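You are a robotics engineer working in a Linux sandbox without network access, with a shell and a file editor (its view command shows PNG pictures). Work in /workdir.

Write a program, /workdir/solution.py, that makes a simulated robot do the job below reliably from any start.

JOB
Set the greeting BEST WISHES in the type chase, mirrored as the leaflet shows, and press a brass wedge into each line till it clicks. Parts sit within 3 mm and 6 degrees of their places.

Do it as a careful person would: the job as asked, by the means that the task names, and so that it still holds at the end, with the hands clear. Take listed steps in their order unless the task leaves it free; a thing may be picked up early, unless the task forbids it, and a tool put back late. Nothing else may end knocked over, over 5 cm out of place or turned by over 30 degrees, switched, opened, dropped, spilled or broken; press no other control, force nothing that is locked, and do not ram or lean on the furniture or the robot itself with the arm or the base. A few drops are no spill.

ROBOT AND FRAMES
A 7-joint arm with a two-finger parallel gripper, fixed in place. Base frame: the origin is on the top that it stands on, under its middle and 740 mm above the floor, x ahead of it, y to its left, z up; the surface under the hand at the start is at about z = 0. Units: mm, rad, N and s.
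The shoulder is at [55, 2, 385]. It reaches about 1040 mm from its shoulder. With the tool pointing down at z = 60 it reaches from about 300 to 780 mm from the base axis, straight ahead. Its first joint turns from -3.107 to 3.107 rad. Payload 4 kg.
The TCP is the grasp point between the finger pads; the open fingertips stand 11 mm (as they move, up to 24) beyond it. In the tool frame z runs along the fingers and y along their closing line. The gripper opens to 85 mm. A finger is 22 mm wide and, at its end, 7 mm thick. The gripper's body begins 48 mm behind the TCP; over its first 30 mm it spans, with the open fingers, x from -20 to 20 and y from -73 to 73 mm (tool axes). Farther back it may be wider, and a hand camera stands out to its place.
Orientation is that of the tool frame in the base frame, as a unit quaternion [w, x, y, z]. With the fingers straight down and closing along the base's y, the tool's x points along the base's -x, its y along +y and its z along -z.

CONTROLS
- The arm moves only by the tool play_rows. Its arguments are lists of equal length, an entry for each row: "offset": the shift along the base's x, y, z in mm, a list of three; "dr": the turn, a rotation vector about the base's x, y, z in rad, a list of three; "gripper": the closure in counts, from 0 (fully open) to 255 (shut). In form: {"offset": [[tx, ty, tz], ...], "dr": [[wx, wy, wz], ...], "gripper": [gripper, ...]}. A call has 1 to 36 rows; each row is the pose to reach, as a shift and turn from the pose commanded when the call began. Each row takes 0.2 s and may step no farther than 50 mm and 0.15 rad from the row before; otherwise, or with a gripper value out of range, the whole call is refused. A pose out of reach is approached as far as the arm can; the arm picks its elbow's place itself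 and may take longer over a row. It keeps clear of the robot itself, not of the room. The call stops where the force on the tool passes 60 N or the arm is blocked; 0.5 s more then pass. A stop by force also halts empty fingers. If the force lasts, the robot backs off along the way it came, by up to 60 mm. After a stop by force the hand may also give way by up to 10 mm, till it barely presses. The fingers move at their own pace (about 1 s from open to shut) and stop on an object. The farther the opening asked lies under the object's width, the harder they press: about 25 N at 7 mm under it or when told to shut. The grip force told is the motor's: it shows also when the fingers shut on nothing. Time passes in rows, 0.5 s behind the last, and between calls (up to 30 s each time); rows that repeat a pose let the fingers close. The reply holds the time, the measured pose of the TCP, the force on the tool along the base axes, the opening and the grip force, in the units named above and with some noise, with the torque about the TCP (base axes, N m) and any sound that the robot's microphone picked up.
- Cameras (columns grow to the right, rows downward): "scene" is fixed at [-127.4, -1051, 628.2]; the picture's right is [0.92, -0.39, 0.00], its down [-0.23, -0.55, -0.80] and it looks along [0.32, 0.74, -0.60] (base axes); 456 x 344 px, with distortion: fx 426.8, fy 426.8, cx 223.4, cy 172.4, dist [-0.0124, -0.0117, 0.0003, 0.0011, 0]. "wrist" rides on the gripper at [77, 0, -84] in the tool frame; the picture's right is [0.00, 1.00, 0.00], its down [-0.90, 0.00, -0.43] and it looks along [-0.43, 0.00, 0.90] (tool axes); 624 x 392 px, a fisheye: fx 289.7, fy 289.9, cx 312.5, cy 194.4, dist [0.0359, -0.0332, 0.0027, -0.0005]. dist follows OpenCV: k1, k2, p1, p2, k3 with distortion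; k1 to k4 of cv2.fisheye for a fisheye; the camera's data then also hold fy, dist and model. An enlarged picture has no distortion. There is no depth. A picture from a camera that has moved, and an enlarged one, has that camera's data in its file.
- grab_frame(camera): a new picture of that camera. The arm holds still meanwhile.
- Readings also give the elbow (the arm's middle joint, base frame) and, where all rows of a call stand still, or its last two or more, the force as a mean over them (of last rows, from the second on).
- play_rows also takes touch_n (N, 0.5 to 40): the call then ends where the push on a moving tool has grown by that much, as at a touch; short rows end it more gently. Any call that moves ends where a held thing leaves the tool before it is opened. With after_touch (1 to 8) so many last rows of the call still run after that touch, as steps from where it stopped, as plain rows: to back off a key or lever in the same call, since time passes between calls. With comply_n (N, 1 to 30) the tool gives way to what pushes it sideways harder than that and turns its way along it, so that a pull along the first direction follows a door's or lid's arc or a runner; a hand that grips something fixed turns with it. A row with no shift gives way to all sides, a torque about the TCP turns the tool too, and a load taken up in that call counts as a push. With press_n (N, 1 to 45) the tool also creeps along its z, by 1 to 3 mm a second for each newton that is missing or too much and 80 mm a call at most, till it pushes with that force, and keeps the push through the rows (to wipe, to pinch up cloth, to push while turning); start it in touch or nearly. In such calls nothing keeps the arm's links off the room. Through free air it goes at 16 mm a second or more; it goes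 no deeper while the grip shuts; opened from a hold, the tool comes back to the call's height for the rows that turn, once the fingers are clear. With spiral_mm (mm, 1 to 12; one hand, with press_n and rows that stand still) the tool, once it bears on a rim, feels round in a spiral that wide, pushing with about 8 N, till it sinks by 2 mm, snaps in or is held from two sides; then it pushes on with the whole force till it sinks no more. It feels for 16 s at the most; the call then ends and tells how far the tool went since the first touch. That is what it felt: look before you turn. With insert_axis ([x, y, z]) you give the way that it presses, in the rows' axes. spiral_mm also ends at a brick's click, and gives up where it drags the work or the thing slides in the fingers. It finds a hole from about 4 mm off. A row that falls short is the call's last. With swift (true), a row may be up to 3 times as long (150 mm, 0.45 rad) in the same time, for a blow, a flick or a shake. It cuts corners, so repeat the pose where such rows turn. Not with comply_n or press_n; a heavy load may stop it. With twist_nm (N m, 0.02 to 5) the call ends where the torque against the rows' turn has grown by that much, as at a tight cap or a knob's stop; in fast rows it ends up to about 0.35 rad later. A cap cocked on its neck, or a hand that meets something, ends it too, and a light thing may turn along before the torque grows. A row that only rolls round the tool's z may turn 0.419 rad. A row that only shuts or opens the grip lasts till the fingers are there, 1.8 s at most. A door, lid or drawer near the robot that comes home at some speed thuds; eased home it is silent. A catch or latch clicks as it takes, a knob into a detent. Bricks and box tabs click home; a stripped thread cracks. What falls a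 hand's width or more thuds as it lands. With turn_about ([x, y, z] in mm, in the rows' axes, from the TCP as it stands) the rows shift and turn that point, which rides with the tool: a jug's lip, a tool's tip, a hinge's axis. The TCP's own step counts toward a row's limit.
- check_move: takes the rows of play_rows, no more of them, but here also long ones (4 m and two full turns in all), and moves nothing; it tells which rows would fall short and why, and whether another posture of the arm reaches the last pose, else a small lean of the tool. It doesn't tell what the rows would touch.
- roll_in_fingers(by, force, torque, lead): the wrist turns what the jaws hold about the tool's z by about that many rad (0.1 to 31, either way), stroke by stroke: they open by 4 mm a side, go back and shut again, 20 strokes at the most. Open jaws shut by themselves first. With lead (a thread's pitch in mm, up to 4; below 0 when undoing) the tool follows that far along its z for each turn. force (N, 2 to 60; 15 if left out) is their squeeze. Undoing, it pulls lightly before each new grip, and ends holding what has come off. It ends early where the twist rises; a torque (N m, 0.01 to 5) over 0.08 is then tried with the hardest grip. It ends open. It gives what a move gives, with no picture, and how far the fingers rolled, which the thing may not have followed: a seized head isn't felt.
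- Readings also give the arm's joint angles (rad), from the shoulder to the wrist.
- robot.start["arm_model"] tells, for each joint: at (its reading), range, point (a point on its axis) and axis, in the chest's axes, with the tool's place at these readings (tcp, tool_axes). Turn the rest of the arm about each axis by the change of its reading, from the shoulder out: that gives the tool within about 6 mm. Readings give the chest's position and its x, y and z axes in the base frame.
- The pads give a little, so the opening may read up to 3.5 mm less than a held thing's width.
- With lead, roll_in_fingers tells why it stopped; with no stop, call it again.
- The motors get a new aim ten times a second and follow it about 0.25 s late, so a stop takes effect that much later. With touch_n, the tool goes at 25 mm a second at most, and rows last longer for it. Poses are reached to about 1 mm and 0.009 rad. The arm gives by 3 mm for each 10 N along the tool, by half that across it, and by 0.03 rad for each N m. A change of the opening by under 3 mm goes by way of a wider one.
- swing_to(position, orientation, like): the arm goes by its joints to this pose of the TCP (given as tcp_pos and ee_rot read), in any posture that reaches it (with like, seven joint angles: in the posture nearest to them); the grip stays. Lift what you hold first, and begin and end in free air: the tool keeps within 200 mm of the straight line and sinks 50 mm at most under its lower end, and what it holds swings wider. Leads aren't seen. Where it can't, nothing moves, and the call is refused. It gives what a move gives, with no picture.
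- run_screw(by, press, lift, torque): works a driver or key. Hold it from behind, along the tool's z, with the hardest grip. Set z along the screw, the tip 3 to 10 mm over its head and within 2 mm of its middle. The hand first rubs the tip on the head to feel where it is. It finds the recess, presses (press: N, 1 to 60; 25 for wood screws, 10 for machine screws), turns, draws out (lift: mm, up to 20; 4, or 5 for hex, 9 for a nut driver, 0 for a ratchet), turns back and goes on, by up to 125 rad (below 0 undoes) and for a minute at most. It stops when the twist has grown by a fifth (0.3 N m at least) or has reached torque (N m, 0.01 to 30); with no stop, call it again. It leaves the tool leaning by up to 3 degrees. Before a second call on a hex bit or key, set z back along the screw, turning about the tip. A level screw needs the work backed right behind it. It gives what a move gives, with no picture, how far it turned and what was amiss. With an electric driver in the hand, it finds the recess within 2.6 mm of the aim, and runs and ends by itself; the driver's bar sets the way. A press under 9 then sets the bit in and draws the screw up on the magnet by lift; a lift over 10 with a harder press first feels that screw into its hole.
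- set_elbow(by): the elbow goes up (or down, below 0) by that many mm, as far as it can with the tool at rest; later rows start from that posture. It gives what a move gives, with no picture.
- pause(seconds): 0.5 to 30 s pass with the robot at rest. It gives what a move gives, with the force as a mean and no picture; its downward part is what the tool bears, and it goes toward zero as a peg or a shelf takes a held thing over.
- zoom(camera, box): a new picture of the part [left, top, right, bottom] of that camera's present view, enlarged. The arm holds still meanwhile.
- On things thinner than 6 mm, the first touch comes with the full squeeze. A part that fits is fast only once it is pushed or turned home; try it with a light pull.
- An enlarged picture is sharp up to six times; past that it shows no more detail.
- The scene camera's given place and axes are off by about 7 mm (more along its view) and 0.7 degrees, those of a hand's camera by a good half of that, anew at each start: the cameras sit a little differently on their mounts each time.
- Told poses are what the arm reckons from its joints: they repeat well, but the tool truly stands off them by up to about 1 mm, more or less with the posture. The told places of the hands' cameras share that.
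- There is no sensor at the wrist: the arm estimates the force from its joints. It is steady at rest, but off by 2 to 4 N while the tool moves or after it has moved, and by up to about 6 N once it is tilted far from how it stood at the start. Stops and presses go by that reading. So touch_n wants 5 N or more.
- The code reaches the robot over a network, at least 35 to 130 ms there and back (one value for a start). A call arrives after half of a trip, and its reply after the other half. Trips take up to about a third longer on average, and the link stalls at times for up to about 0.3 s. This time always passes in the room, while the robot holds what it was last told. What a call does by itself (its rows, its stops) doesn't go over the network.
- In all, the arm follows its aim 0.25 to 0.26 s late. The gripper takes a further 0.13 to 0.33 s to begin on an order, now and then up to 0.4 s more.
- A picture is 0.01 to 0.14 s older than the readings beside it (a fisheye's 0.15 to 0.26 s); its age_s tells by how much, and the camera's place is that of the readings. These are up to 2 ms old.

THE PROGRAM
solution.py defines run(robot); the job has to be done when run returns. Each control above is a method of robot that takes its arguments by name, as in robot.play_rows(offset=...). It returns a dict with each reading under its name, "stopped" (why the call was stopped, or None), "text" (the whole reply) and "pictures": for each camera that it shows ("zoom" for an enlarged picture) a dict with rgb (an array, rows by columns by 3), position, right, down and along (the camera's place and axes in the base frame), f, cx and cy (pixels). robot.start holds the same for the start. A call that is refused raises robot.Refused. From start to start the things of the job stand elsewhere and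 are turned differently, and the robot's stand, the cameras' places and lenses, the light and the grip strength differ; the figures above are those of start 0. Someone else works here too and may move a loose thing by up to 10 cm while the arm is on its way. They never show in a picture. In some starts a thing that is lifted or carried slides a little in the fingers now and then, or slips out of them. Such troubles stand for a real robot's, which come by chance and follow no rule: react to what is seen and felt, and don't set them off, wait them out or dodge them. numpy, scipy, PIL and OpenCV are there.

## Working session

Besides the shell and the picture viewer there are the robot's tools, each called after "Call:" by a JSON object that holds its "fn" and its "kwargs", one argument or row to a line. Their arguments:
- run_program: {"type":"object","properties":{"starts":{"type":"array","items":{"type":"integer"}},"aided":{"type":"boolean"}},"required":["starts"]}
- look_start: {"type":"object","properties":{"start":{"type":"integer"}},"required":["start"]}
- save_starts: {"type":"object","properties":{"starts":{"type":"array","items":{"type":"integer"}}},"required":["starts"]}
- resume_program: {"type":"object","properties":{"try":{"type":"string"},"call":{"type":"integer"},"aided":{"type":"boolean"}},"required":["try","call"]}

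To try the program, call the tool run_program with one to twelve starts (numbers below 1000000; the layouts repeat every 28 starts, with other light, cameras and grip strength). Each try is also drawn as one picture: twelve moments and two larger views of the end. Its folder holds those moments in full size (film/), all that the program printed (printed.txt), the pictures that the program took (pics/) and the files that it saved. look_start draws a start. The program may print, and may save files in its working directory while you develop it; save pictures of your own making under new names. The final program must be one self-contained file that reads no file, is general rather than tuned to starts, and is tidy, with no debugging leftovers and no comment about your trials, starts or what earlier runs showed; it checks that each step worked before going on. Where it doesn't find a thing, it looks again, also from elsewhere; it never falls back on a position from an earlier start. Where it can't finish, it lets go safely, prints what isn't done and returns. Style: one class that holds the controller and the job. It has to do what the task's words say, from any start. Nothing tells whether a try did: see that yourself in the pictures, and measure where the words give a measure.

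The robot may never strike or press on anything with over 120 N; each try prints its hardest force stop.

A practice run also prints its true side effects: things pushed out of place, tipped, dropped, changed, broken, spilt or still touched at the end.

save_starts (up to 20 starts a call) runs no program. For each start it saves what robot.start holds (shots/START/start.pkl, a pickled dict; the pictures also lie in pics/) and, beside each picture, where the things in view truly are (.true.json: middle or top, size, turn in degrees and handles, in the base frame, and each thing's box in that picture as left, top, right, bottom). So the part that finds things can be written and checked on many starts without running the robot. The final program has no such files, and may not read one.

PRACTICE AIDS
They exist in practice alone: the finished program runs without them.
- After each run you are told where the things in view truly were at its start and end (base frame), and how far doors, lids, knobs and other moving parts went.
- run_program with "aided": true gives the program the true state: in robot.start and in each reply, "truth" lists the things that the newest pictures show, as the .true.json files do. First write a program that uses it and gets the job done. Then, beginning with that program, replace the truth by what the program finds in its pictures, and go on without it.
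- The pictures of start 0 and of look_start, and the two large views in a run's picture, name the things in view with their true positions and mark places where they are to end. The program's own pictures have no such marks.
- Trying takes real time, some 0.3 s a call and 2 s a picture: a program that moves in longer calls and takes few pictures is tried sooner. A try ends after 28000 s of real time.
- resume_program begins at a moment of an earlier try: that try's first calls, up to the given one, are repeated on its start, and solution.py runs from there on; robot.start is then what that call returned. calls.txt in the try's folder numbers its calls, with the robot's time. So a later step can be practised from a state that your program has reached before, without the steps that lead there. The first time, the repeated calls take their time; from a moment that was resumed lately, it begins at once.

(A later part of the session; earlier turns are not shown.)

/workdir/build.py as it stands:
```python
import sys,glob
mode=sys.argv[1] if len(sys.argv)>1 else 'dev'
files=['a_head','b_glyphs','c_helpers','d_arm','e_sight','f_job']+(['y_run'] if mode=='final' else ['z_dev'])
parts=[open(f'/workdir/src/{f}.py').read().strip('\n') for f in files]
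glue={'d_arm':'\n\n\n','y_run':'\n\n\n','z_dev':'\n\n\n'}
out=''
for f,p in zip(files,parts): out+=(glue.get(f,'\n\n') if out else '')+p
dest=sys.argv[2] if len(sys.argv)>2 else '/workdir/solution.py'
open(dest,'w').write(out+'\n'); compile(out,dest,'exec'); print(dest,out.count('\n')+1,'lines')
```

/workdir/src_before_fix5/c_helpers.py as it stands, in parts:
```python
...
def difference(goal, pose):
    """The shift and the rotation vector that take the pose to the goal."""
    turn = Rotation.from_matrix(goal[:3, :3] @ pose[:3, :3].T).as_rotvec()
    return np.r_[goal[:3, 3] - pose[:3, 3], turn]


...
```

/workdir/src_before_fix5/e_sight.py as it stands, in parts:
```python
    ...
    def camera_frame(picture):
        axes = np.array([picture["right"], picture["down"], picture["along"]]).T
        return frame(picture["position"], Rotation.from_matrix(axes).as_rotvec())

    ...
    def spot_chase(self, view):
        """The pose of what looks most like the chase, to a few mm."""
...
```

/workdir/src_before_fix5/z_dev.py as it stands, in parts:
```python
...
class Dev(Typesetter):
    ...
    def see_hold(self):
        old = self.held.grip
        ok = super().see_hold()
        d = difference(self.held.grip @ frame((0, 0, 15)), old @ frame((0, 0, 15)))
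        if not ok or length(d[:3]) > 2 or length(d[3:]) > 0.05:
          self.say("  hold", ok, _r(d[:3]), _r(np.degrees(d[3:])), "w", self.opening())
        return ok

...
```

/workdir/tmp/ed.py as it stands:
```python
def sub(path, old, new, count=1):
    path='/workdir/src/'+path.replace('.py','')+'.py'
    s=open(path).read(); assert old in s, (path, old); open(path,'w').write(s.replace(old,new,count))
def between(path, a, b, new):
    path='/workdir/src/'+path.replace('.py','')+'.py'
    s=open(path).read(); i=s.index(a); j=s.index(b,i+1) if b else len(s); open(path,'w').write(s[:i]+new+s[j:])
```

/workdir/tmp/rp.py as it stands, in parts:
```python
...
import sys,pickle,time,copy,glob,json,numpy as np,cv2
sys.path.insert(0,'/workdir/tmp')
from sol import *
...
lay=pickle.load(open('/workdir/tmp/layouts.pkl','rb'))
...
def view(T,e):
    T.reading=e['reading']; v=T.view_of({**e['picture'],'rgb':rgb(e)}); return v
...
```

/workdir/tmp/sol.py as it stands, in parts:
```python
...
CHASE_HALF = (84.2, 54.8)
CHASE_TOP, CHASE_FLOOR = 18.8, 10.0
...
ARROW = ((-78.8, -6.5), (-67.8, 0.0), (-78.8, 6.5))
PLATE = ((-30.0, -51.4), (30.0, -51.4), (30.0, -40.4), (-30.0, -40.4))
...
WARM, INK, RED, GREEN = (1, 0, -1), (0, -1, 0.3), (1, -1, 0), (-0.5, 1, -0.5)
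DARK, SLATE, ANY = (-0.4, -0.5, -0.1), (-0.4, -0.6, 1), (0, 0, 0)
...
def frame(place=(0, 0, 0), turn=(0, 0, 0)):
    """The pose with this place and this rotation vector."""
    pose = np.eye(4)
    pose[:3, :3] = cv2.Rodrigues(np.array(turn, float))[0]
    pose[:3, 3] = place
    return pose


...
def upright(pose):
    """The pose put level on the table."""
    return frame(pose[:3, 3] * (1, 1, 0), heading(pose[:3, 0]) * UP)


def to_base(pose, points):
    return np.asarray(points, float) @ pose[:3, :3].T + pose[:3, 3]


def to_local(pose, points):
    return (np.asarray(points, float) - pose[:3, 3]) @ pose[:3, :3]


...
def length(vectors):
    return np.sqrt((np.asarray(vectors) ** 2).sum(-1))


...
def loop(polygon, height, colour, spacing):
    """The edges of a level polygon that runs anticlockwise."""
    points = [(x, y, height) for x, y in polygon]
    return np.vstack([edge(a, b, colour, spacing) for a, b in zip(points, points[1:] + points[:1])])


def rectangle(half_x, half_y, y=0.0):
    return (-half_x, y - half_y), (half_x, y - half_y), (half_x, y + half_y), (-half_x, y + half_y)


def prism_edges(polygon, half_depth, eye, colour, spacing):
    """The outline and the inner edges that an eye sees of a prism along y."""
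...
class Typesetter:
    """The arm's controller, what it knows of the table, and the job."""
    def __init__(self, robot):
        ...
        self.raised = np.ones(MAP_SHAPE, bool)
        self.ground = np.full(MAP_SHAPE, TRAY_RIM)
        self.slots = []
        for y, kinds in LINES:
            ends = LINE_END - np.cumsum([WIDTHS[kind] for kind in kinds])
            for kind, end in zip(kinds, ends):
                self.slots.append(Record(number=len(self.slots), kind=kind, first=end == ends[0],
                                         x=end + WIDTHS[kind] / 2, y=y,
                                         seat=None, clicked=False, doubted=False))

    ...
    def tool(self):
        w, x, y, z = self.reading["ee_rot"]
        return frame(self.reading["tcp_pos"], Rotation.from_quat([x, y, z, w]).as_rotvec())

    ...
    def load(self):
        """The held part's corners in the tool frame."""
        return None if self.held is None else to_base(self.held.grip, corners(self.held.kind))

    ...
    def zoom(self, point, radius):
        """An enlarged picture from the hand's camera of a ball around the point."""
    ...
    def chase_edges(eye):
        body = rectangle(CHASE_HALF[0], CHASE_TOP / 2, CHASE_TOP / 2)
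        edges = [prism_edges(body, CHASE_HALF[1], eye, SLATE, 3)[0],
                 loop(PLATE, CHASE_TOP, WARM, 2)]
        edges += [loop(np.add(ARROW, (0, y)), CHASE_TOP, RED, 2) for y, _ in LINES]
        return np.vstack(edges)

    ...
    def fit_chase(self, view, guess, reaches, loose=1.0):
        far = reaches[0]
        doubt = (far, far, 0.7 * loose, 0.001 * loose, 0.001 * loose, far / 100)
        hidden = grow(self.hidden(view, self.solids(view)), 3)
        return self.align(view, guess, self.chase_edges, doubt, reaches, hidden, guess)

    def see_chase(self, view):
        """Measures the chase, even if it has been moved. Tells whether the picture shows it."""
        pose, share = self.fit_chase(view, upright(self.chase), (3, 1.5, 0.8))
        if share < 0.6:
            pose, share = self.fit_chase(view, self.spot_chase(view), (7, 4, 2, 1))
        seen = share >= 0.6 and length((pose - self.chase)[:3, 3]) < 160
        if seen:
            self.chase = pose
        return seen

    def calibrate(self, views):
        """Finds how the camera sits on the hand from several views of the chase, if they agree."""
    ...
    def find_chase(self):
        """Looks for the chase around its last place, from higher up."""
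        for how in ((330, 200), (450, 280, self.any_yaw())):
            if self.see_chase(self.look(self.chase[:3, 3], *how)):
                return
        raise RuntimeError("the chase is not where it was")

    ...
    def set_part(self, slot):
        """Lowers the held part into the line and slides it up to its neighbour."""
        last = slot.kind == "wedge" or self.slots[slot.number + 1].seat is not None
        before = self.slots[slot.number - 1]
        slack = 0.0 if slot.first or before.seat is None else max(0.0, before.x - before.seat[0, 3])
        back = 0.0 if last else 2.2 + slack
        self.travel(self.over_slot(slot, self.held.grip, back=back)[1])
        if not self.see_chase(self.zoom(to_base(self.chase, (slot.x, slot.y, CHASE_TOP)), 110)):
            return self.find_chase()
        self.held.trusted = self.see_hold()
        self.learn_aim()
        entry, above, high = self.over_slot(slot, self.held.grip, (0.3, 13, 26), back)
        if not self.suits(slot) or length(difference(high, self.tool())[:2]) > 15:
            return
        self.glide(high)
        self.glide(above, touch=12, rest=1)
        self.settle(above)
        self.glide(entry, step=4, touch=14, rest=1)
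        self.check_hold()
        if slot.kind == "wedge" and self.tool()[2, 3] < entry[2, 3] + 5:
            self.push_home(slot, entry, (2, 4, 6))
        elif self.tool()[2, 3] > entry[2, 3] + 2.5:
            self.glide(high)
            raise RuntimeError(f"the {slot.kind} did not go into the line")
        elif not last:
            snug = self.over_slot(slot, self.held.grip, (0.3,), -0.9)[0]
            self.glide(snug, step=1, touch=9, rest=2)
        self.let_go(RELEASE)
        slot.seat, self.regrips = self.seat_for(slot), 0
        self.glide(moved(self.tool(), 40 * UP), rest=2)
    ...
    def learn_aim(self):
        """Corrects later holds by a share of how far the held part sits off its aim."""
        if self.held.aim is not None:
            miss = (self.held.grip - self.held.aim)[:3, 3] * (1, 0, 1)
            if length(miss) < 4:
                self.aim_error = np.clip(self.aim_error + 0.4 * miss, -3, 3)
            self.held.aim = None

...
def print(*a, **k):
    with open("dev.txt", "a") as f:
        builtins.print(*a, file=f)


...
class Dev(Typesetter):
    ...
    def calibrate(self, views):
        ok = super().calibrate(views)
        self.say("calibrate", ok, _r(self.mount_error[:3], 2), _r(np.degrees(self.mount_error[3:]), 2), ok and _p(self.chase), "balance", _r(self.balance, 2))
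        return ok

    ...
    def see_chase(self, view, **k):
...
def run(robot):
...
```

```bash
cd /workdir && python3 build.py dev tmp/sol_old.py && cat > tmp/fix5.py <<'E'
import sys; sys.path.insert(0,'/workdir/tmp')
from ed import *
between('e_sight', '''        body = rectangle(CHASE_HALF[0], CHASE_TOP / 2, CHASE_TOP / 2)
''', '''        edges += [loop(np.add(ARROW''', '''        """The outline with the shadow at its foot, the upper edges, the plate and the arrows."""
        body = rectangle(CHASE_HALF[0], CHASE_TOP / 2, CHASE_TOP / 2)
        outline, inner = prism_edges(body, CHASE_HALF[1], eye, SLATE, 3)
        outline[outline[:, 2] < CHASE_TOP - 0.5, 6:] += 0.3 * np.array(DARK)
        edges = [outline, inner[inner[:, 2] > CHASE_TOP - 0.5], loop(PLATE, CHASE_TOP, WARM, 2)]
''')
sub('e_sight','def see_chase(self, view):','def see_chase(self, view, least=0.6):')
sub('e_sight','''        if share < 0.6:
            pose, share = self.fit_chase(view, self.spot_chase''','''        if share < least:
            pose, share = self.fit_chase(view, self.spot_chase''')
sub('e_sight','seen = share >= 0.6 and','seen = share >= least and')
sub('f_job','''        if not self.see_chase(self.zoom(to_base(self.chase, (slot.x, slot.y, CHASE_TOP)), 110)):
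            return self.find_chase()
''','''        view = self.zoom(to_base(self.chase, (slot.x, slot.y, CHASE_TOP)), 110)
        if not self.see_chase(view, least=0.5 if slot.sought else 0.6):
            slot.sought = True
            self.find_chase()
            raise RuntimeError("the chase had to be looked for")
''')
sub('d_arm','seat=None, clicked=False, doubted=False))','seat=None, sought=False, clicked=False, doubted=False))')
sub('f_job','elif self.tool()[2, 3] > entry[2, 3] + 2.5:','elif self.tool()[2, 3] > entry[2, 3] + 4.5:')
E
python3 tmp/fix5.py && python3 build.py dev tmp/sol.py && cat > tmp/t30.py <<'E'
"""old vs new chase edges: wrong-fit shares, calibration"""
from rp import *
import os,sol,sol_old
from multiprocessing import Pool
def job(run):
    T,L=load(run); rng=np.random.default_rng(1); out={}
    for name,f in (('old',sol_old.Typesetter.chase_edges),('new',sol.Typesetter.chase_edges)):
        T.chase_edges=f; rng=np.random.default_rng(1); good=[];bad=[]
        for i,e in enumerate(L):
            if e['by'][-1] not in('set_part',) and e['by'][-2] not in ('check_line','withdraw','scan','find_chase'): continue
            if e['state']['chase'] is None: continue
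            for k,v in copy.deepcopy(e['state']).items(): setattr(T,k,v)
            v=view(T,e); ref=upright(T.chase)
            p0,s0=T.fit_chase(v,ref,(3,1.5,.8))
            close=e['by'][-1]=='set_part'
            good.append((s0,close,'scan' in e['by'][-2]))
            if not close or i%3: continue
            for n in range(6):
                a=rng.uniform(0,7); r=rng.choice([4,6,10,20,45]); 
                if n<2: a=np.pi/2*rng.integers(4)
                g=ref@frame((r*np.cos(a),r*np.sin(a),0),(0,0,rng.normal(0,.05)*(n>1)))
                T.chase=g
                p,s=T.fit_chase(v,g,(3,1.5,.8))
                if length((p-p0)[:2,3])>1.5: bad.append((s,r))
        # calibration
        idx=[i for i,e in enumerate(L) if 'measure_chase' in e['by']][1:5]
        for k,v in copy.deepcopy(L[idx[0]]['state']).items(): setattr(T,k,v)
        T.parts=[];T.held=None
        vs=[view(T,L[i]) for i in idx]
        ok=T.calibrate(vs)
        s=int(run.split('start')[1]); t=[t for t in lay[s%28][2] if 'chase' in t['name']][0]
        err=(T.chase[:2,3]-t['centre'][:2]) if ok else (np.nan,np.nan)
        out[name]=(np.array(good,float),np.array(bad),np.r_[err,T.mount_error[:3],np.degrees(T.mount_error[3:])])
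    return out
if __name__=='__main__':
    runs=[r for r in sorted(os.listdir('/workdir/runs')) if r[:3] in('021','022')]
    with Pool(2) as p: R=p.map(job,runs)
    for k in ('old','new'):
        g=np.vstack([r[k][0] for r in R]); b=np.vstack([r[k][1] for r in R]); c=np.array([r[k][2] for r in R])
        print(k,'close',R_(np.percentile(g[g[:,1]==1,0],[0,1,5,50]),2),'far',R_(np.percentile(g[(g[:,1]==0)&(g[:,2]==0),0],[0,1,5,50]),2),'scan',R_(np.percentile(g[(g[:,2]==1),0],[25,50,75,90]),2),'bad',len(b),R_(np.percentile(b[:,0],[50,90,99,100]),2))
        print('  worst bad',R_(b[np.argsort(-b[:,0])[:8]],2))
        print('  calib err',R_(np.nanpercentile(length(c[:,:2]),[50,90,100]),2),np.isnan(c[:,0]).sum())
    print(R_(np.abs(np.array([r['new'][2]-r['old'][2] for r in R])).max(0),2))
E
cd tmp && time python3 t30.py
```

```text
tmp/sol_old.py 2152 lines
tmp/sol.py 2157 lines
old close [0.49, 0.58, 0.66, 0.9] far [0.8, 0.8, 0.84, 0.93] scan [0.0, 0.35, 0.73, 0.79] bad 655 [0.22, 0.62, 0.78, 0.83]
  worst bad [[0.83, 6.0], [0.82, 6.0], [0.82, 4.0], [0.81, 10.0], [0.81, 6.0], [0.79, 6.0], [0.79, 6.0], [0.78, 6.0]]
  calib err [0.91, 1.27, 1.56] 0
new close [0.59, 0.68, 0.72, 0.9] far [0.8, 0.8, 0.84, 0.93] scan [0.0, 0.43, 0.85, 0.9] bad 685 [0.23, 0.56, 0.78, 0.83]
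  worst bad [[0.83, 6.0], [0.82, 6.0], [0.81, 10.0], [0.81, 6.0], [0.79, 6.0], [0.79, 6.0], [0.78, 6.0], [0.78, 6.0]]
  calib err [0.91, 1.27, 1.56] 0
[0.0, 0.0, 0.0, 0.0, 0.0, 0.0, 0.0, 0.0]
real	0m30.118s
user	0m54.159s
sys	0m1.787s
```

```bash
cd /workdir && cat > tmp/t31.py <<'E'
"""second opinion in see_chase"""
from rp import *
import os,sol
from multiprocessing import Pool
def job(run):
    T,L=load(run); rng=np.random.default_rng(1); good=[];bad=[]
    for i,e in enumerate(L):
        if e['by'][-1] not in('set_part',) : continue
        for k,v in copy.deepcopy(e['state']).items(): setattr(T,k,v)
        v=view(T,e); ref=upright(T.chase)
        p0,s0=T.fit_chase(v,ref,(3,1.5,.8))
        t=time.time(); p1,s1=T.fit_chase(v,T.spot_chase(v),(7,4,2,1)); t=time.time()-t
        p2,s2=T.fit_chase(v,ref,(7,4,2,1))
        good.append((s0,s1,length((p1-p0)[:2,3]),s2,length((p2-p0)[:2,3]),t))
        if i%3: continue
        for n in range(6):
            a=rng.uniform(0,7); r=rng.choice([4,6,10,20,45]); 
            if n<3: a=np.pi/2*rng.integers(4)
            g=ref@frame((r*np.cos(a),r*np.sin(a),0),(0,0,rng.normal(0,.05)*(n>1)))
            T.chase=g
            p,s=T.fit_chase(v,g,(3,1.5,.8))
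            if length((p-p0)[:2,3])>1.5: 
                p1,s1=T.fit_chase(v,T.spot_chase(v),(7,4,2,1))
                bad.append((s,r,s1,length((p1-p0)[:2,3]),length((p-p0)[:2,3]),n<3))
    return np.array(good),np.array(bad)
if __name__=='__main__':
    runs=[r for r in sorted(os.listdir('/workdir/runs')) if r[:3] in('021','022')]
    with Pool(2) as p: R=p.map(job,runs)
    g=np.vstack([r[0] for r in R]); b=np.vstack([r[1] for r in R])
    np.savez('/workdir/tmp/t31.npz',g=g,b=b)
    print(len(g),'time',g[:,5].mean())
    print('spot fit agrees',(g[:,2]<1).mean(),'better by .04',R_(g[g[:,1]>g[:,0]+.04],2))
    print('spot fit failing',R_(g[g[:,2]>1][:15],2))
    for r in (4,6,10,20,45):
        for ax in (0,1):
            m=(b[:,1]==r)&(b[:,5]==ax); 
            if m.any(): print(r,ax,m.sum(),'accepted wrong',(b[m,0]>=.6).sum(),'max',R_(b[m,0].max(),2),'rescued',((b[m,0]>=.6)&(b[m,2]>b[m,0]+.04)&(b[m,3]<1)).sum(),'err',R_(b[m&(b[:,0]>=.6),4][:8],1))
E
cd tmp && time python3 t31.py
```

```text
427 time 0.12075449041237038
spot fit agrees 0.8641686182669789 better by .04 [[0.66, 0.75, 1.68, 0.75, 1.68, 0.11], [0.66, 0.78, 1.71, 0.78, 1.71, 0.12], [0.63, 0.76, 2.33, 0.76, 2.33, 0.13]]
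spot fit failing [[0.95, 0.41, 14.39, 0.95, 0.01, 0.12], [0.79, 0.08, 39.22, 0.79, 0.03, 0.12], [0.92, 0.37, 14.41, 0.91, 0.01, 0.11], [0.96, 0.39, 14.4, 0.96, 0.01, 0.11], [0.68, 0.04, 30.63, 0.71, 0.04, 0.13], [0.78, 0.18, 46.29, 0.78, 0.02, 0.13], [0.75, 0.03, 30.49, 0.74, 0.07, 0.12], [0.94, 0.4, 14.41, 0.94, 0.03, 0.12], [0.82, 0.17, 39.49, 0.82, 0.0, 0.12], [0.82, 0.24, 46.07, 0.82, 0.01, 0.12], [0.76, 0.21, 35.22, 0.76, 0.03, 0.12], [0.77, 0.04, 29.49, 0.78, 0.02, 0.12], [0.87, 0.24, 44.49, 0.87, 0.0, 0.12], [0.81, 0.26, 45.24, 0.81, 0.0, 0.12], [0.87, 0.27, 44.91, 0.87, 0.0, 0.13]]
4 0 30 accepted wrong 3 max 0.74 rescued 0 err [4.4, 2.2, 1.7]
4 1 21 accepted wrong 1 max 0.82 rescued 1 err [4.3]
6 0 86 accepted wrong 12 max 0.78 rescued 11 err [7.0, 4.4, 5.2, 5.0, 7.1, 3.6, 5.1, 5.4]
6 1 88 accepted wrong 16 max 0.8 rescued 15 err [5.8, 5.7, 3.7, 6.1, 6.0, 8.7, 10.0, 6.2]
10 0 73 accepted wrong 11 max 0.81 rescued 11 err [10.1, 9.0, 10.7, 10.6, 9.9, 9.5, 10.1, 9.9]
10 1 72 accepted wrong 24 max 0.75 rescued 24 err [9.7, 7.8, 9.8, 10.6, 11.3, 10.1, 10.4, 10.6]
20 0 69 accepted wrong 1 max 0.66 rescued 1 err [20.0]
20 1 107 accepted wrong 22 max 0.77 rescued 22 err [19.8, 20.5, 19.9, 18.6, 20.0, 19.1, 19.6, 18.8]
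45 0 108 accepted wrong 0 max 0.41 rescued 0 err []
45 1 74 accepted wrong 0 max 0.59 rescued 0 err []
real	1m27.367s
user	2m40.812s
sys	0m0.575s
```

```bash
cd /workdir && cat > tmp/fix6.py <<'E'
import sys; sys.path.insert(0,'/workdir/tmp')
from ed import *
between('e_sight', '''        pose, share = self.fit_chase(view, upright(self.chase), (3, 1.5, 0.8))
''', '''        seen = share >= least''', '''        fits = [self.fit_chase(view, upright(self.chase), (3, 1.5, 0.8))]
        if fits[0][1] < 0.9:
            fits += [self.fit_chase(view, guess, (7, 4, 2, 1, 0.8))
                     for guess in (upright(self.chase), self.spot_chase(view))]
        pose, share = max(fits, key=lambda fit: fit[1])
''')
E
python3 tmp/fix6.py && python3 build.py dev tmp/sol.py && cat > tmp/t32.py <<'E'
"""see_chase old vs new: error at the tool against the calibrated chase, per approach direction"""
from rp import *
import os,sol,sol_old
from multiprocessing import Pool
def job(run):
    T,L=load(run); out={'old':[],'new':[]}
    ref=upright(L[7]['state']['chase'])
    for i,e in enumerate(L):
        if e['by'][-1] not in('set_part',) or e['state']['held'] is None: continue
        for name,C in (('old',sol_old.Typesetter),('new',sol.Typesetter)):
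            for k,v in copy.deepcopy(e['state']).items(): setattr(T,k,v)
            T.chase_edges=C.chase_edges
            v=view(T,e); p=to_local(ref,T.tool()[:3,3]); p[2]=CHASE_TOP
            ok=C.see_chase(T,v)
            d=to_local(ref,to_base(T.chase,p))-p
            out[name].append((ok,*d,np.sign(T.tool()[:3,0]@ref[:3,0]),i,int(run.split('start')[1])))
    for k in out:
        a=out[k]=np.array(out[k],float)
        for s in (-1,1):
            m=a[:,4]==s
            if m.any(): a[m,1:3]-=np.median(a[m,1:3],0)
    return out
if __name__=='__main__':
    runs=[r for r in sorted(os.listdir('/workdir/runs')) if r[:3] in('017','021','022')]
    with Pool(2) as p: R=p.map(job,runs)
    A={k:np.vstack([r[k] for r in R]) for k in ('old','new')}
    for k,a in A.items():
        print(k,len(a),'fail',(a[:,0]==0).sum(),'|dx|',R_(np.percentile(abs(a[:,1]),[50,95,99,100]),2),'|dy|',R_(np.percentile(abs(a[:,2]),[50,95,99,100]),2),'dz',R_(np.percentile(a[:,3],[0,5,50,95,100]),1))
    d=length(A['old'][:,1:3]-A['new'][:,1:3])
    for j in np.argsort(-d)[:10]: print(R_(A['old'][j],2),R_(A['new'][j],2))
    print()
    for j in np.argsort(-abs(A['new'][:,2]))[:6]: print(R_(A['old'][j],2),R_(A['new'][j],2))
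E
cd tmp && time python3 t32.py
```

```text
tmp/sol.py 2159 lines
old 301 fail 5 |dx| [0.19, 0.93, 1.46, 1.99] |dy| [0.15, 0.62, 0.96, 1.37] dz [-1.5, -0.6, -0.1, 0.3, 0.6]
new 301 fail 0 |dx| [0.12, 0.43, 0.63, 0.78] |dy| [0.14, 0.63, 0.94, 1.37] dz [-1.4, -0.6, -0.1, 0.4, 0.6]
[1.0, -1.99, -0.18, -0.25, 1.0, 66.0, 0.0] [1.0, -0.15, -0.09, 0.03, 1.0, 66.0, 0.0]
[1.0, -1.46, -0.19, 0.05, 1.0, 115.0, 6.0] [1.0, 0.23, -0.17, -0.04, 1.0, 115.0, 6.0]
[0.0, 1.21, 0.49, 0.03, 1.0, 104.0, 2.0] [1.0, -0.13, -0.2, -0.56, 1.0, 104.0, 2.0]
[1.0, -1.26, 0.35, 0.01, 1.0, 107.0, 22.0] [1.0, 0.22, 0.35, -0.08, 1.0, 107.0, 22.0]
[1.0, -1.3, 0.45, -0.57, 1.0, 103.0, 26.0] [1.0, 0.0, 0.4, -0.32, 1.0, 103.0, 26.0]
[1.0, -1.52, -0.26, 0.0, 1.0, 104.0, 10.0] [1.0, -0.33, -0.29, 0.15, 1.0, 104.0, 10.0]
[1.0, -1.16, -0.6, -0.46, 1.0, 108.0, 18.0] [1.0, -0.09, -0.62, -0.29, 1.0, 108.0, 18.0]
[1.0, -1.66, 0.31, -1.54, 1.0, 107.0, 8.0] [1.0, -0.63, 0.31, -1.45, 1.0, 107.0, 8.0]
[0.0, 0.96, 0.19, -0.09, 1.0, 100.0, 2.0] [1.0, -0.01, 0.07, -0.58, 1.0, 100.0, 2.0]
[0.0, 0.87, 0.18, 0.06, 1.0, 102.0, 2.0] [1.0, -0.05, -0.01, -0.77, 1.0, 102.0, 2.0]

[1.0, 0.6, 1.37, 0.42, 1.0, 119.0, 22.0] [1.0, 0.36, 1.37, 0.42, 1.0, 119.0, 22.0]
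[1.0, -0.01, 1.28, 0.14, 1.0, 74.0, 6.0] [1.0, 0.09, 1.3, 0.18, 1.0, 74.0, 6.0]
[1.0, -0.28, -1.05, -0.55, 1.0, 69.0, 14.0] [1.0, -0.54, -1.05, -0.55, 1.0, 69.0, 14.0]
[1.0, -0.62, -0.95, 0.09, -1.0, 93.0, 37.0] [1.0, -0.78, -0.94, 0.12, -1.0, 93.0, 37.0]
[1.0, -0.07, -0.91, 0.35, -1.0, 124.0, 37.0] [1.0, -0.17, -0.92, 0.37, -1.0, 124.0, 37.0]
[1.0, 0.77, 0.96, -0.39, -1.0, 136.0, 13.0] [1.0, 0.0, 0.89, -0.17, -1.0, 136.0, 13.0]
real	0m19.933s
user	0m35.273s
sys	0m0.798s
```

```bash
cd /workdir && cat > tmp/t33.py <<'E'
from rp import *
import os,sol
from multiprocessing import Pool
def job(run):
    T,L=load(run); out=[]; allm=[]
    ref=upright(L[7]['state']['chase'])
    for i,e in enumerate(L):
        if i==0: continue
        for k,v in copy.deepcopy(e['state']).items(): setattr(T,k,v)
        T.reading=e['reading']; told=T.camera_frame(e['picture'])@np.linalg.inv(T.mount)
        mv=difference(told,T.tool()); allm.append((length(mv[:3]),np.degrees(length(mv[3:])),e['by'][-1]))
        if e['by'][-1] not in('set_part',) or e['state']['held'] is None: continue
        v=view(T,e); p=to_local(ref,T.tool()[:3,3]); p[2]=CHASE_TOP
        ok=T.see_chase(v)
        d=to_local(ref,to_base(T.chase,p))-p
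        out.append((*d,np.sign(T.tool()[:3,0]@ref[:3,0]),*(ref[:3,:3].T@mv[:3]),*np.degrees(ref[:3,:3].T@mv[3:]),i,int(run.split('start')[1])))
    a=np.array(out,float)
    for s in (-1,1):
        m=a[:,3]==s
        if m.any(): a[m,:2]-=np.median(a[m,:2],0)
    return a,allm
if __name__=='__main__':
    runs=[r for r in sorted(os.listdir('/workdir/runs')) if r[:3] in('017','021','022')]
    with Pool(2) as p: R=p.map(job,runs)
    a=np.vstack([r[0] for r in R]); m=length(a[:,4:7])
    print('move pct',R_(np.percentile(m,[50,75,90,95,99,100]),2))
    for lo,hi in ((0,.2),(.2,.5),(.5,1),(1,9)):
        k=(m>=lo)&(m<hi)
        if k.any(): print(lo,hi,k.sum(),'rms dy',R_(np.sqrt((a[k,1]**2).mean()),2),'max',R_(abs(a[k,1]).max(),2))
    for j in np.argsort(-abs(a[:,1]))[:10]: print(R_(a[j],2))
    al=[x for r in R for x in r[1]]
    for by in set(x[2] for x in al):
        z=np.array([x[:2] for x in al if x[2]==by]); print(by,len(z),R_(np.percentile(z[:,0],[50,90,99,100]),2),R_(np.percentile(z[:,1],[50,90,99,100]),2))
E
cd tmp && time python3 t33.py; sed -n 330,605p ../src/e_sight.py | grep -n "def see_hold" -A48
```

```text
move pct [0.51, 0.65, 0.77, 0.86, 0.98, 1.68]
0 0.2 21 rms dy 0.21 max 0.7
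0.2 0.5 125 rms dy 0.27 max 1.3
0.5 1 152 rms dy 0.31 max 1.05
1 9 3 rms dy 0.8 max 1.37
[0.36, 1.37, 0.42, 1.0, 0.39, 1.62, -0.21, 0.08, -0.1, 0.29, 119.0, 22.0]
[0.09, 1.3, 0.18, 1.0, -0.33, -0.28, -0.01, 0.1, 0.05, -0.02, 74.0, 6.0]
[-0.54, -1.05, -0.55, 1.0, 0.73, 0.09, -0.28, -0.18, -0.15, 0.05, 69.0, 14.0]
[-0.78, -0.94, 0.12, -1.0, -0.26, 0.29, -0.47, 0.12, 0.19, -0.0, 93.0, 37.0]
[-0.17, -0.92, 0.37, -1.0, -0.07, 0.26, -0.29, 0.11, 0.14, -0.01, 124.0, 37.0]
[0.0, 0.89, -0.17, -1.0, -0.66, 0.4, -0.1, 0.1, 0.15, 0.07, 136.0, 13.0]
[0.76, -0.83, -0.48, -1.0, 0.31, -0.1, 0.24, 0.01, -0.05, 0.01, 95.0, 63.0]
[0.13, 0.81, -0.47, -1.0, -0.68, 0.21, -0.16, 0.12, 0.13, 0.05, 99.0, 13.0]
[-0.3, -0.79, -0.16, 1.0, 0.11, -0.59, -0.4, 0.09, -0.09, 0.03, 95.0, 26.0]
[-0.21, -0.7, 0.19, 1.0, -0.04, 0.11, -0.05, 0.03, 0.01, -0.05, 94.0, 22.0]
scan 1165 [0.65, 0.99, 1.27, 1.75] [0.14, 0.24, 0.27, 0.36]
confirm 261 [0.53, 0.82, 1.01, 1.15] [0.12, 0.21, 0.25, 0.27]
put_down 57 [0.56, 0.81, 1.01, 1.04] [0.13, 0.2, 0.27, 0.29]
check_seats 2 [0.49, 0.73, 0.79, 0.8] [0.17, 0.21, 0.22, 0.22]
see_hold 410 [0.55, 0.81, 1.17, 1.87] [0.12, 0.19, 0.29, 0.33]
fetch 115 [0.5, 0.77, 0.95, 1.04] [0.1, 0.22, 0.27, 0.28]
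set_part 595 [0.51, 0.76, 0.98, 1.68] [0.12, 0.19, 0.3, 0.34]
look 346 [0.55, 0.86, 1.08, 1.15] [0.12, 0.21, 0.29, 0.37]
245:    def see_hold(self):
246-        """Measures how the part sits in the fingers. Tells whether the picture shows it."""
247-        guess = Record(kind=self.held.kind, pose=self.tool() @ self.held.grip)
248-        view = self.zoom(middle(guess), 30)
249-        clear, best = np.zeros(view.shape, bool), None
250-        shifts = grid((0, -5, 5, -10, 10), (0,), (0, 5, 10, -5),
251-                      (0,), (0, -0.3, 0.3, -0.6, 0.6), (0,))
252-        for shift in sorted(shifts, key=lambda x: length(x * (1, 0, 1, 0, 15, 0))):
253-            guess.pose = view.tool @ changed(self.held.grip, shift, frame(18 * UP))
254-            fit = self.fit_part(view, guess, (3, 0.7, 3, 0.004, 0.12, 0.004), (4, 2, 1, 0.5), clear,
255-                                view.tool, "held")
256-            if best is None or fit.share > best.share:
257-                best = fit
258-            if best.share > 0.68:
259-                break
260-        if best.share > 0.55:
261-            self.held.grip = np.linalg.inv(view.tool) @ best.pose
262-        return best.share > 0.55
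263-
264-    def see_seat(self, view, slot):
265-        """The part of a slot as the picture shows it, fitted from where it should sit."""
266-        seat = self.seat_for(slot)
267-        guess = Record(kind=slot.kind, pose=self.chase @ seat)
268-        part = self.fit_part(view, guess, (2, 0.5, 0.5, 0.01, 0.01, 0.02), (2.5, 1.2, 0.6),
269-                             self.hidden(view), self.chase, "set")
270-        error = difference(np.linalg.inv(self.chase) @ part.pose, seat)
271-        leeway = 4.0 if slot.clicked or slot.doubted else 2.8
272-        part.seated = (part.score > SEATED and abs(error[0]) < leeway
273-                       and length(error[3:]) < 0.025 * leeway)
274-        part.seat = moved(seat, (error[0] * (slot.kind != "wedge"), 0, 0))
275-        return part
real	0m16.147s
user	0m28.272s
sys	0m0.534s
```

```bash
cd /workdir && cat > tmp/fix7.py <<'E'
import sys; sys.path.insert(0,'/workdir/tmp')
from ed import *
sub('f_job','''        self.held.trusted = self.see_hold()
        self.learn_aim()
''','')
sub('f_job','''        view = self.zoom(to_base(self.chase, (slot.x, slot.y, CHASE_TOP)), 110)
        if not self.see_chase(view, least''','''        self.held.trusted = self.see_hold()
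        self.learn_aim()
        view = self.zoom(to_base(self.chase, (slot.x, slot.y, CHASE_TOP)), 110)
        if not self.see_chase(view, least''')
E
python3 tmp/fix7.py && python3 build.py final tmp/final.py && python3 tmp/unused.py; awk 'length>100' src/[a-fy]*.py; python3 build.py dev tmp/sol.py; python3 build.py dev; cat tmp/show.sh; sed -n 118,175p src/z_dev.py
```

```text
tmp/final.py 1988 lines
unused method __init__
long __init__ 55
long identify 32
long carrying_holds 31
long set_part 33
unused fn run
tmp/sol.py 2159 lines
/workdir/solution.py 2159 lines
#!/bin/bash
# unusual lines of the dev logs
for d in "$@"; do echo "== $d"; grep -v -E 'calibrate True|\] leaflet .* 6.0$|pick .* cost [0-3]\.[0-9] |None snap.*set_part|Both lines|put_down (flower|wedge|[A-Z])$|  seat [A-Z] .* 0\.[6-9][0-9]* 0\.[6-9][0-9]*$|seat wedge \[-?[012]\..* 0\.[89][0-9]* (0\.[89][0-9]*|1.0)$|unwound \[[^]]*, 1\.2[0-9]*, [^],]*\]|\] parts ' /workdir/runs/$d/dev.txt | sed -E "s/\['step', //; s/'//g" | cut -c1-175 | head -${N:-40}; done
            self.listen({"heard": "pop"})
            for slot in self.open_slots():
                Typesetter.press(self, slot)
        super().withdraw()

    def fetch(self, slot):
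        if slot.number in self.corrupt:
            self.corrupt = [n for n in self.corrupt if n != slot.number]
            rng = np.random.default_rng(slot.number)
            if slot.number % 2:
                self.say("CORRUPT chase")
                self.chase = moved(self.chase, 85 * level(rng.uniform(0, 6.28)), 0.25 * UP)
            else:
                self.say("CORRUPT", slot.kind)
                for part in self.parts:
                    if part.kind == slot.kind:
                        part.pose = moved(part.pose, 95 * level(rng.uniform(0, 6.28)), 0.5 * UP)
        super().fetch(slot)

    def press(self, slot):
        self.say("press")
        super().press(slot)


def resumed(robot, run, index):
    class R:
        start = pickle.load(open(f"/workdir/runs/{run}/start.pkl", "rb"))
    t = Dev(R)
    t.robot, t.reading = robot, robot.start
    with open(f"/workdir/runs/{run}/views.pkl", "rb") as f:
        for _ in range(index + 1):
            e = pickle.load(f)
    for k, v in e["state"].items():
        setattr(t, k, v)
    for slot in t.slots:
        slot.doubted = getattr(slot, "doubted", False)
    t.plain = cv2.imdecode(e["maps"], 0).astype(np.float32) - 1
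    t.survey_map()
    t.surveyed = True
    t.grip = max(0, int(round(3 * (85 - (t.held.width - 8 if t.held else t.opening())))))
    return t


def run(robot):
    t = resumed(robot, *RESUME) if RESUME else Dev(robot)
    exec(HOOK)
    pickle.dump({k: v for k, v in robot.start.items() if k != "truth"}, open("start.pkl", "wb"))
    t.limit = LIMIT
    t.work()
    t.say("END setbacks", t.setbacks, "open", len(t.open_slots()), "cpu", round(time.process_time()))
    builtins.print("END setbacks", t.setbacks, "open", len(t.open_slots()))


LIMIT = None
RESUME = None
HOOK = ""
```

Call:
{"fn": "run_program", "kwargs": {
  "starts": [30,50,36,39]
}}

```text
start 30: the program ran to its end; ended at 583 s after 432 calls; force stops 0; side effects: none; picture: runs/023_start30/film.png
truly, at the start (base frame, mm): type chase middle [173.0, -420.0, 10.0], turned 28.0 degrees; flower block middle [21.0, -347.0, 12.0], turned 97.0 degrees; letter b block middle [190.0, -756.0, 12.0], turned 46.0 degrees; letter e block middle [345.0, -452.0, 12.0], turned -152.0 degrees; letter s block middle [4.0, -423.0, 12.0], turned -117.0 degrees; letter t block middle [254.0, -245.0, 16.0], turned 79.0 degrees; flower block middle [20.0, -675.0, 12.0], turned -116.0 degrees; letter w block middle [317.0, -386.0, 12.0], turned -88.0 degrees; letter i block middle [478.0, -622.0, 12.0], turned 49.0 degrees; letter s block middle [158.0, -556.0, 16.0], turned -121.0 degrees; letter h block middle [282.0, -135.0, 16.0], turned -107.0 degrees; letter e block middle [69.0, -573.0, 12.0], turned -108.0 degrees; letter s block middle [41.0, -308.0, 12.0], turned -92.0 degrees; brass wedge middle [240.0, -153.0, 15.0], turned 137.0 degrees; brass wedge middle [298.0, -435.0, 11.0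], turned 37.0 degrees; greeting leaflet middle [482.0, -308.0, 133.0], turned -93.0 degrees
truly, at the end (base frame, mm): type chase middle [173.0, -420.0, 10.0], turned 28.0 degrees; flower block middle [211.0, -375.0, 22.0], turned 28.0 degrees; letter b block middle [194.0, -384.0, 22.0], turned 28.0 degrees; letter e block middle [177.0, -392.0, 22.0], turned 28.0 degrees; letter s block middle [162.0, -400.0, 22.0], turned 28.0 degrees; letter t block middle [146.0, -408.0, 22.0], turned 28.0 degrees; flower block middle [128.0, -418.0, 22.0], turned -152.0 degrees; letter w block middle [228.0, -416.0, 22.0], turned 28.0 degrees; letter i block middle [209.0, -426.0, 22.0], turned 28.0 degrees; letter s block middle [197.0, -433.0, 22.0], turned 28.0 degrees; letter h block middle [180.0, -442.0, 22.0], turned 27.0 degrees; letter e block middle [162.0, -451.0, 22.0], turned 27.0 degrees; letter s block middle [147.0, -459.0, 22.0], turned 27.0 degrees; brass wedge middle [133.0, -466.0, 21.0], turned 28.0 degrees; brass wedge middle [112.0, -427.0, 21.0], turned -152.0 degrees; letter r block middle [198.0, -588.0, 16.0], turned -82.0 degrees
END setbacks 0 open 0

start 50: the program ran to its end; ended at 537 s after 437 calls; force stops 0; side effects: none; picture: runs/023_start50/film.png
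truly, at the start (base frame, mm): type chase middle [234.0, -378.0, 10.0], turned -91.0 degrees; flower block middle [87.0, -278.0, 12.0], turned -102.0 degrees; letter b block middle [99.0, -417.0, 12.0], turned 57.0 degrees; letter e block middle [325.0, -103.0, 16.0], turned 99.0 degrees; letter s block middle [68.0, -520.0, 12.0], turned -153.0 degrees; letter t block middle [339.0, -255.0, 12.0], turned 102.0 degrees; flower block middle [283.0, -259.0, 12.0], turned -138.0 degrees; letter w block middle [88.0, -347.0, 12.0], turned 137.0 degrees; letter i block middle [344.0, -547.0, 16.0], turned -47.0 degrees; letter s block middle [106.0, -607.0, 12.0], turned 98.0 degrees; letter h block middle [501.0, -114.0, 12.0], turned -162.0 degrees; letter e block middle [511.0, -639.0, 12.0], turned 137.0 degrees; letter s block middle [340.0, -318.0, 12.0], turned -143.0 degrees; brass wedge middle [419.0, -40.0, 11.0], turned 98.0 degrees; brass wedge middle [357.0, -406.0, 11.0], turned -5.0 degrees; letter r block middle [248.0, -538.0, 16.0], turned -82.0 degrees
truly, at the end (base frame, mm): type chase middle [234.0, -378.0, 10.0], turned -91.0 degrees; flower block middle [257.0, -339.0, 22.0], turned -91.0 degrees; letter b block middle [256.0, -413.0, 22.0], turned -91.0 degrees; letter e block middle [256.0, -395.0, 22.0], turned -91.0 degrees; letter s block middle [211.0, -393.0, 22.0], turned -91.0 degrees; letter t block middle [256.0, -360.0, 22.0], turned -91.0 degrees; flower block middle [255.0, -432.0, 22.0], turned -91.0 degrees; letter w block middle [211.0, -427.0, 22.0], turned -91.0 degrees; letter i block middle [211.0, -407.0, 22.0], turned -91.0 degrees; letter s block middle [212.0, -337.0, 22.0], turned -91.0 degrees; letter h block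 middle [211.0, -373.0, 22.0], turned -91.0 degrees; letter e block middle [211.0, -353.0, 22.0], turned -91.0 degrees; letter s block middle [256.0, -378.0, 22.0], turned -91.0 degrees; brass wedge middle [212.0, -320.0, 21.0], turned -91.0 degrees; brass wedge middle [257.0, -321.0, 21.0], turned -91.0 degrees; cream type tray middle [276.0, -130.0, 6.0], turned -89.0 degrees
END setbacks 1 open 0

start 36: the program ran to its end; ended at 589 s after 491 calls; force stops 0; side effects: none; picture: runs/023_start36/film.png
truly, at the start (base frame, mm): type chase middle [524.0, 170.0, 10.0], turned 46.0 degrees; flower block middle [412.0, 205.0, 12.0], turned 49.0 degrees; letter b block middle [480.0, 15.0, 16.0], turned -130.0 degrees; letter e block middle [407.0, 337.0, 12.0], turned -157.0 degrees; letter s block middle [262.0, 16.0, 16.0], turned -61.0 degrees; letter t block middle [781.0, 260.0, 16.0], turned -41.0 degrees; flower block middle [493.0, -178.0, 12.0], turned 158.0 degrees; letter w block middle [824.0, 438.0, 12.0], turned 12.0 degrees; letter i block middle [294.0, -98.0, 12.0], turned -80.0 degrees; letter s block middle [471.0, 255.0, 12.0], turned -64.0 degrees; letter h block middle [565.0, 31.0, 12.0], turned 72.0 degrees; letter e block middle [348.0, -13.0, 16.0], turned -123.0 degrees; letter s block middle [681.0, 317.0, 16.0], turned -141.0 degrees; brass wedge middle [746.0, 150.0, 11.0], turned -131.0 degrees; brass wedge middle [325.0, 210.0, 11.0], turned 126.0 degrees; large yellow petal layer middle [295.0, -231.0, 12.0], turned -115.0 degrees
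truly, at the end (base frame, mm): type chase middle [524.0, 170.0, 10.0], turned 46.0 degrees; flower block middle [546.0, 225.0, 22.0], turned 46.0 degrees; letter b block middle [532.0, 211.0, 22.0], turned 46.0 degrees; letter e block middle [520.0, 198.0, 22.0], turned 46.0 degrees; letter s block middle [512.0, 125.0, 22.0], turned 46.0 degrees; letter t block middle [495.0, 172.0, 22.0], turned 46.0 degrees; flower block middle [481.0, 157.0, 22.0], turned -134.0 degrees; letter w block middle [575.0, 190.0, 22.0], turned 46.0 degrees; letter i block middle [561.0, 175.0, 22.0], turned -134.0 degrees; letter s block middle [508.0, 185.0, 22.0], turned 46.0 degrees; letter h block middle [537.0, 151.0, 22.0], turned 46.0 degrees; letter e block middle [524.0, 137.0, 22.0], turned 46.0 degrees; letter s block middle [551.0, 165.0, 22.0], turned 46.0 degrees; brass wedge middle [500.0, 113.0, 21.0], turned -134.0 degrees; brass wedge middle [468.0, 145.0, 21.0], turned 46.0 degrees; letter r block middle [397.0, 48.0, 16.0], turned -128.0 degrees
END setbacks 2 open 0

start 39: the program ran to its end; ended at 1260 s after 884 calls; force stops 0; side effects: none; picture: runs/023_start39/film.png
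truly, at the start (base frame, mm): type chase middle [227.0, -466.0, 10.0], turned -82.0 degrees; flower block middle [225.0, -177.0, 16.0], turned 29.0 degrees; letter b block middle [109.0, -752.0, 16.0], turned 31.0 degrees; letter e block middle [79.0, -440.0, 12.0], turned 129.0 degrees; letter s block middle [241.0, -663.0, 16.0], turned 138.0 degrees; letter t block middle [345.0, -187.0, 12.0], turned -140.0 degrees; flower block middle [124.0, -479.0, 12.0], turned -50.0 degrees; letter w block middle [225.0, -312.0, 16.0], turned 117.0 degrees; letter i block middle [26.0, -674.0, 16.0], turned 13.0 degrees; letter s block middle [-5.0, -478.0, 12.0], turned 18.0 degrees; letter h block middle [251.0, -92.0, 12.0], turned 141.0 degrees; letter e block middle [432.0, -717.0, 12.0], turned 43.0 degrees; letter s block middle [121.0, -431.0, 12.0], turned 17.0 degrees; brass wedge middle [142.0, -242.0, 15.0], turned -118.0 degrees; brass wedge middle [-37.0, -424.0, 11.0], turned 153.0 degrees; letter r block middle [100.0, -666.0, 16.0], turned -78.0 degrees
truly, at the end (base frame, mm): type chase middle [227.0, -466.0, 10.0], turned -82.0 degrees; flower block middle [245.0, -425.0, 22.0], turned 98.0 degrees; letter b block middle [255.0, -498.0, 22.0], turned -82.0 degrees; letter e block middle [252.0, -480.0, 22.0], turned -82.0 degrees; letter s block middle [200.0, -429.0, 22.0], turned -82.0 degrees; letter t block middle [248.0, -445.0, 22.0], turned -82.0 degrees; flower block middle [257.0, -517.0, 22.0], turned -82.0 degrees; letter w block middle [212.0, -519.0, 22.0], turned -82.0 degrees; letter i block middle [209.0, -498.0, 22.0], turned 98.0 degrees; letter s block middle [208.0, -484.0, 22.0], turned -82.0 degrees; letter h block middle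 [205.0, -465.0, 22.0], turned -82.0 degrees; letter e block middle [202.0, -445.0, 22.0], turned -82.0 degrees; letter s block middle [250.0, -463.0, 22.0], turned -82.0 degrees; brass wedge middle [198.0, -413.0, 21.0], turned 98.0 degrees; brass wedge middle [242.0, -407.0, 21.0], turned 98.0 degrees; greeting leaflet middle [435.0, -454.0, 133.0], turned -93.0 degrees
END setbacks 23 open 0
```

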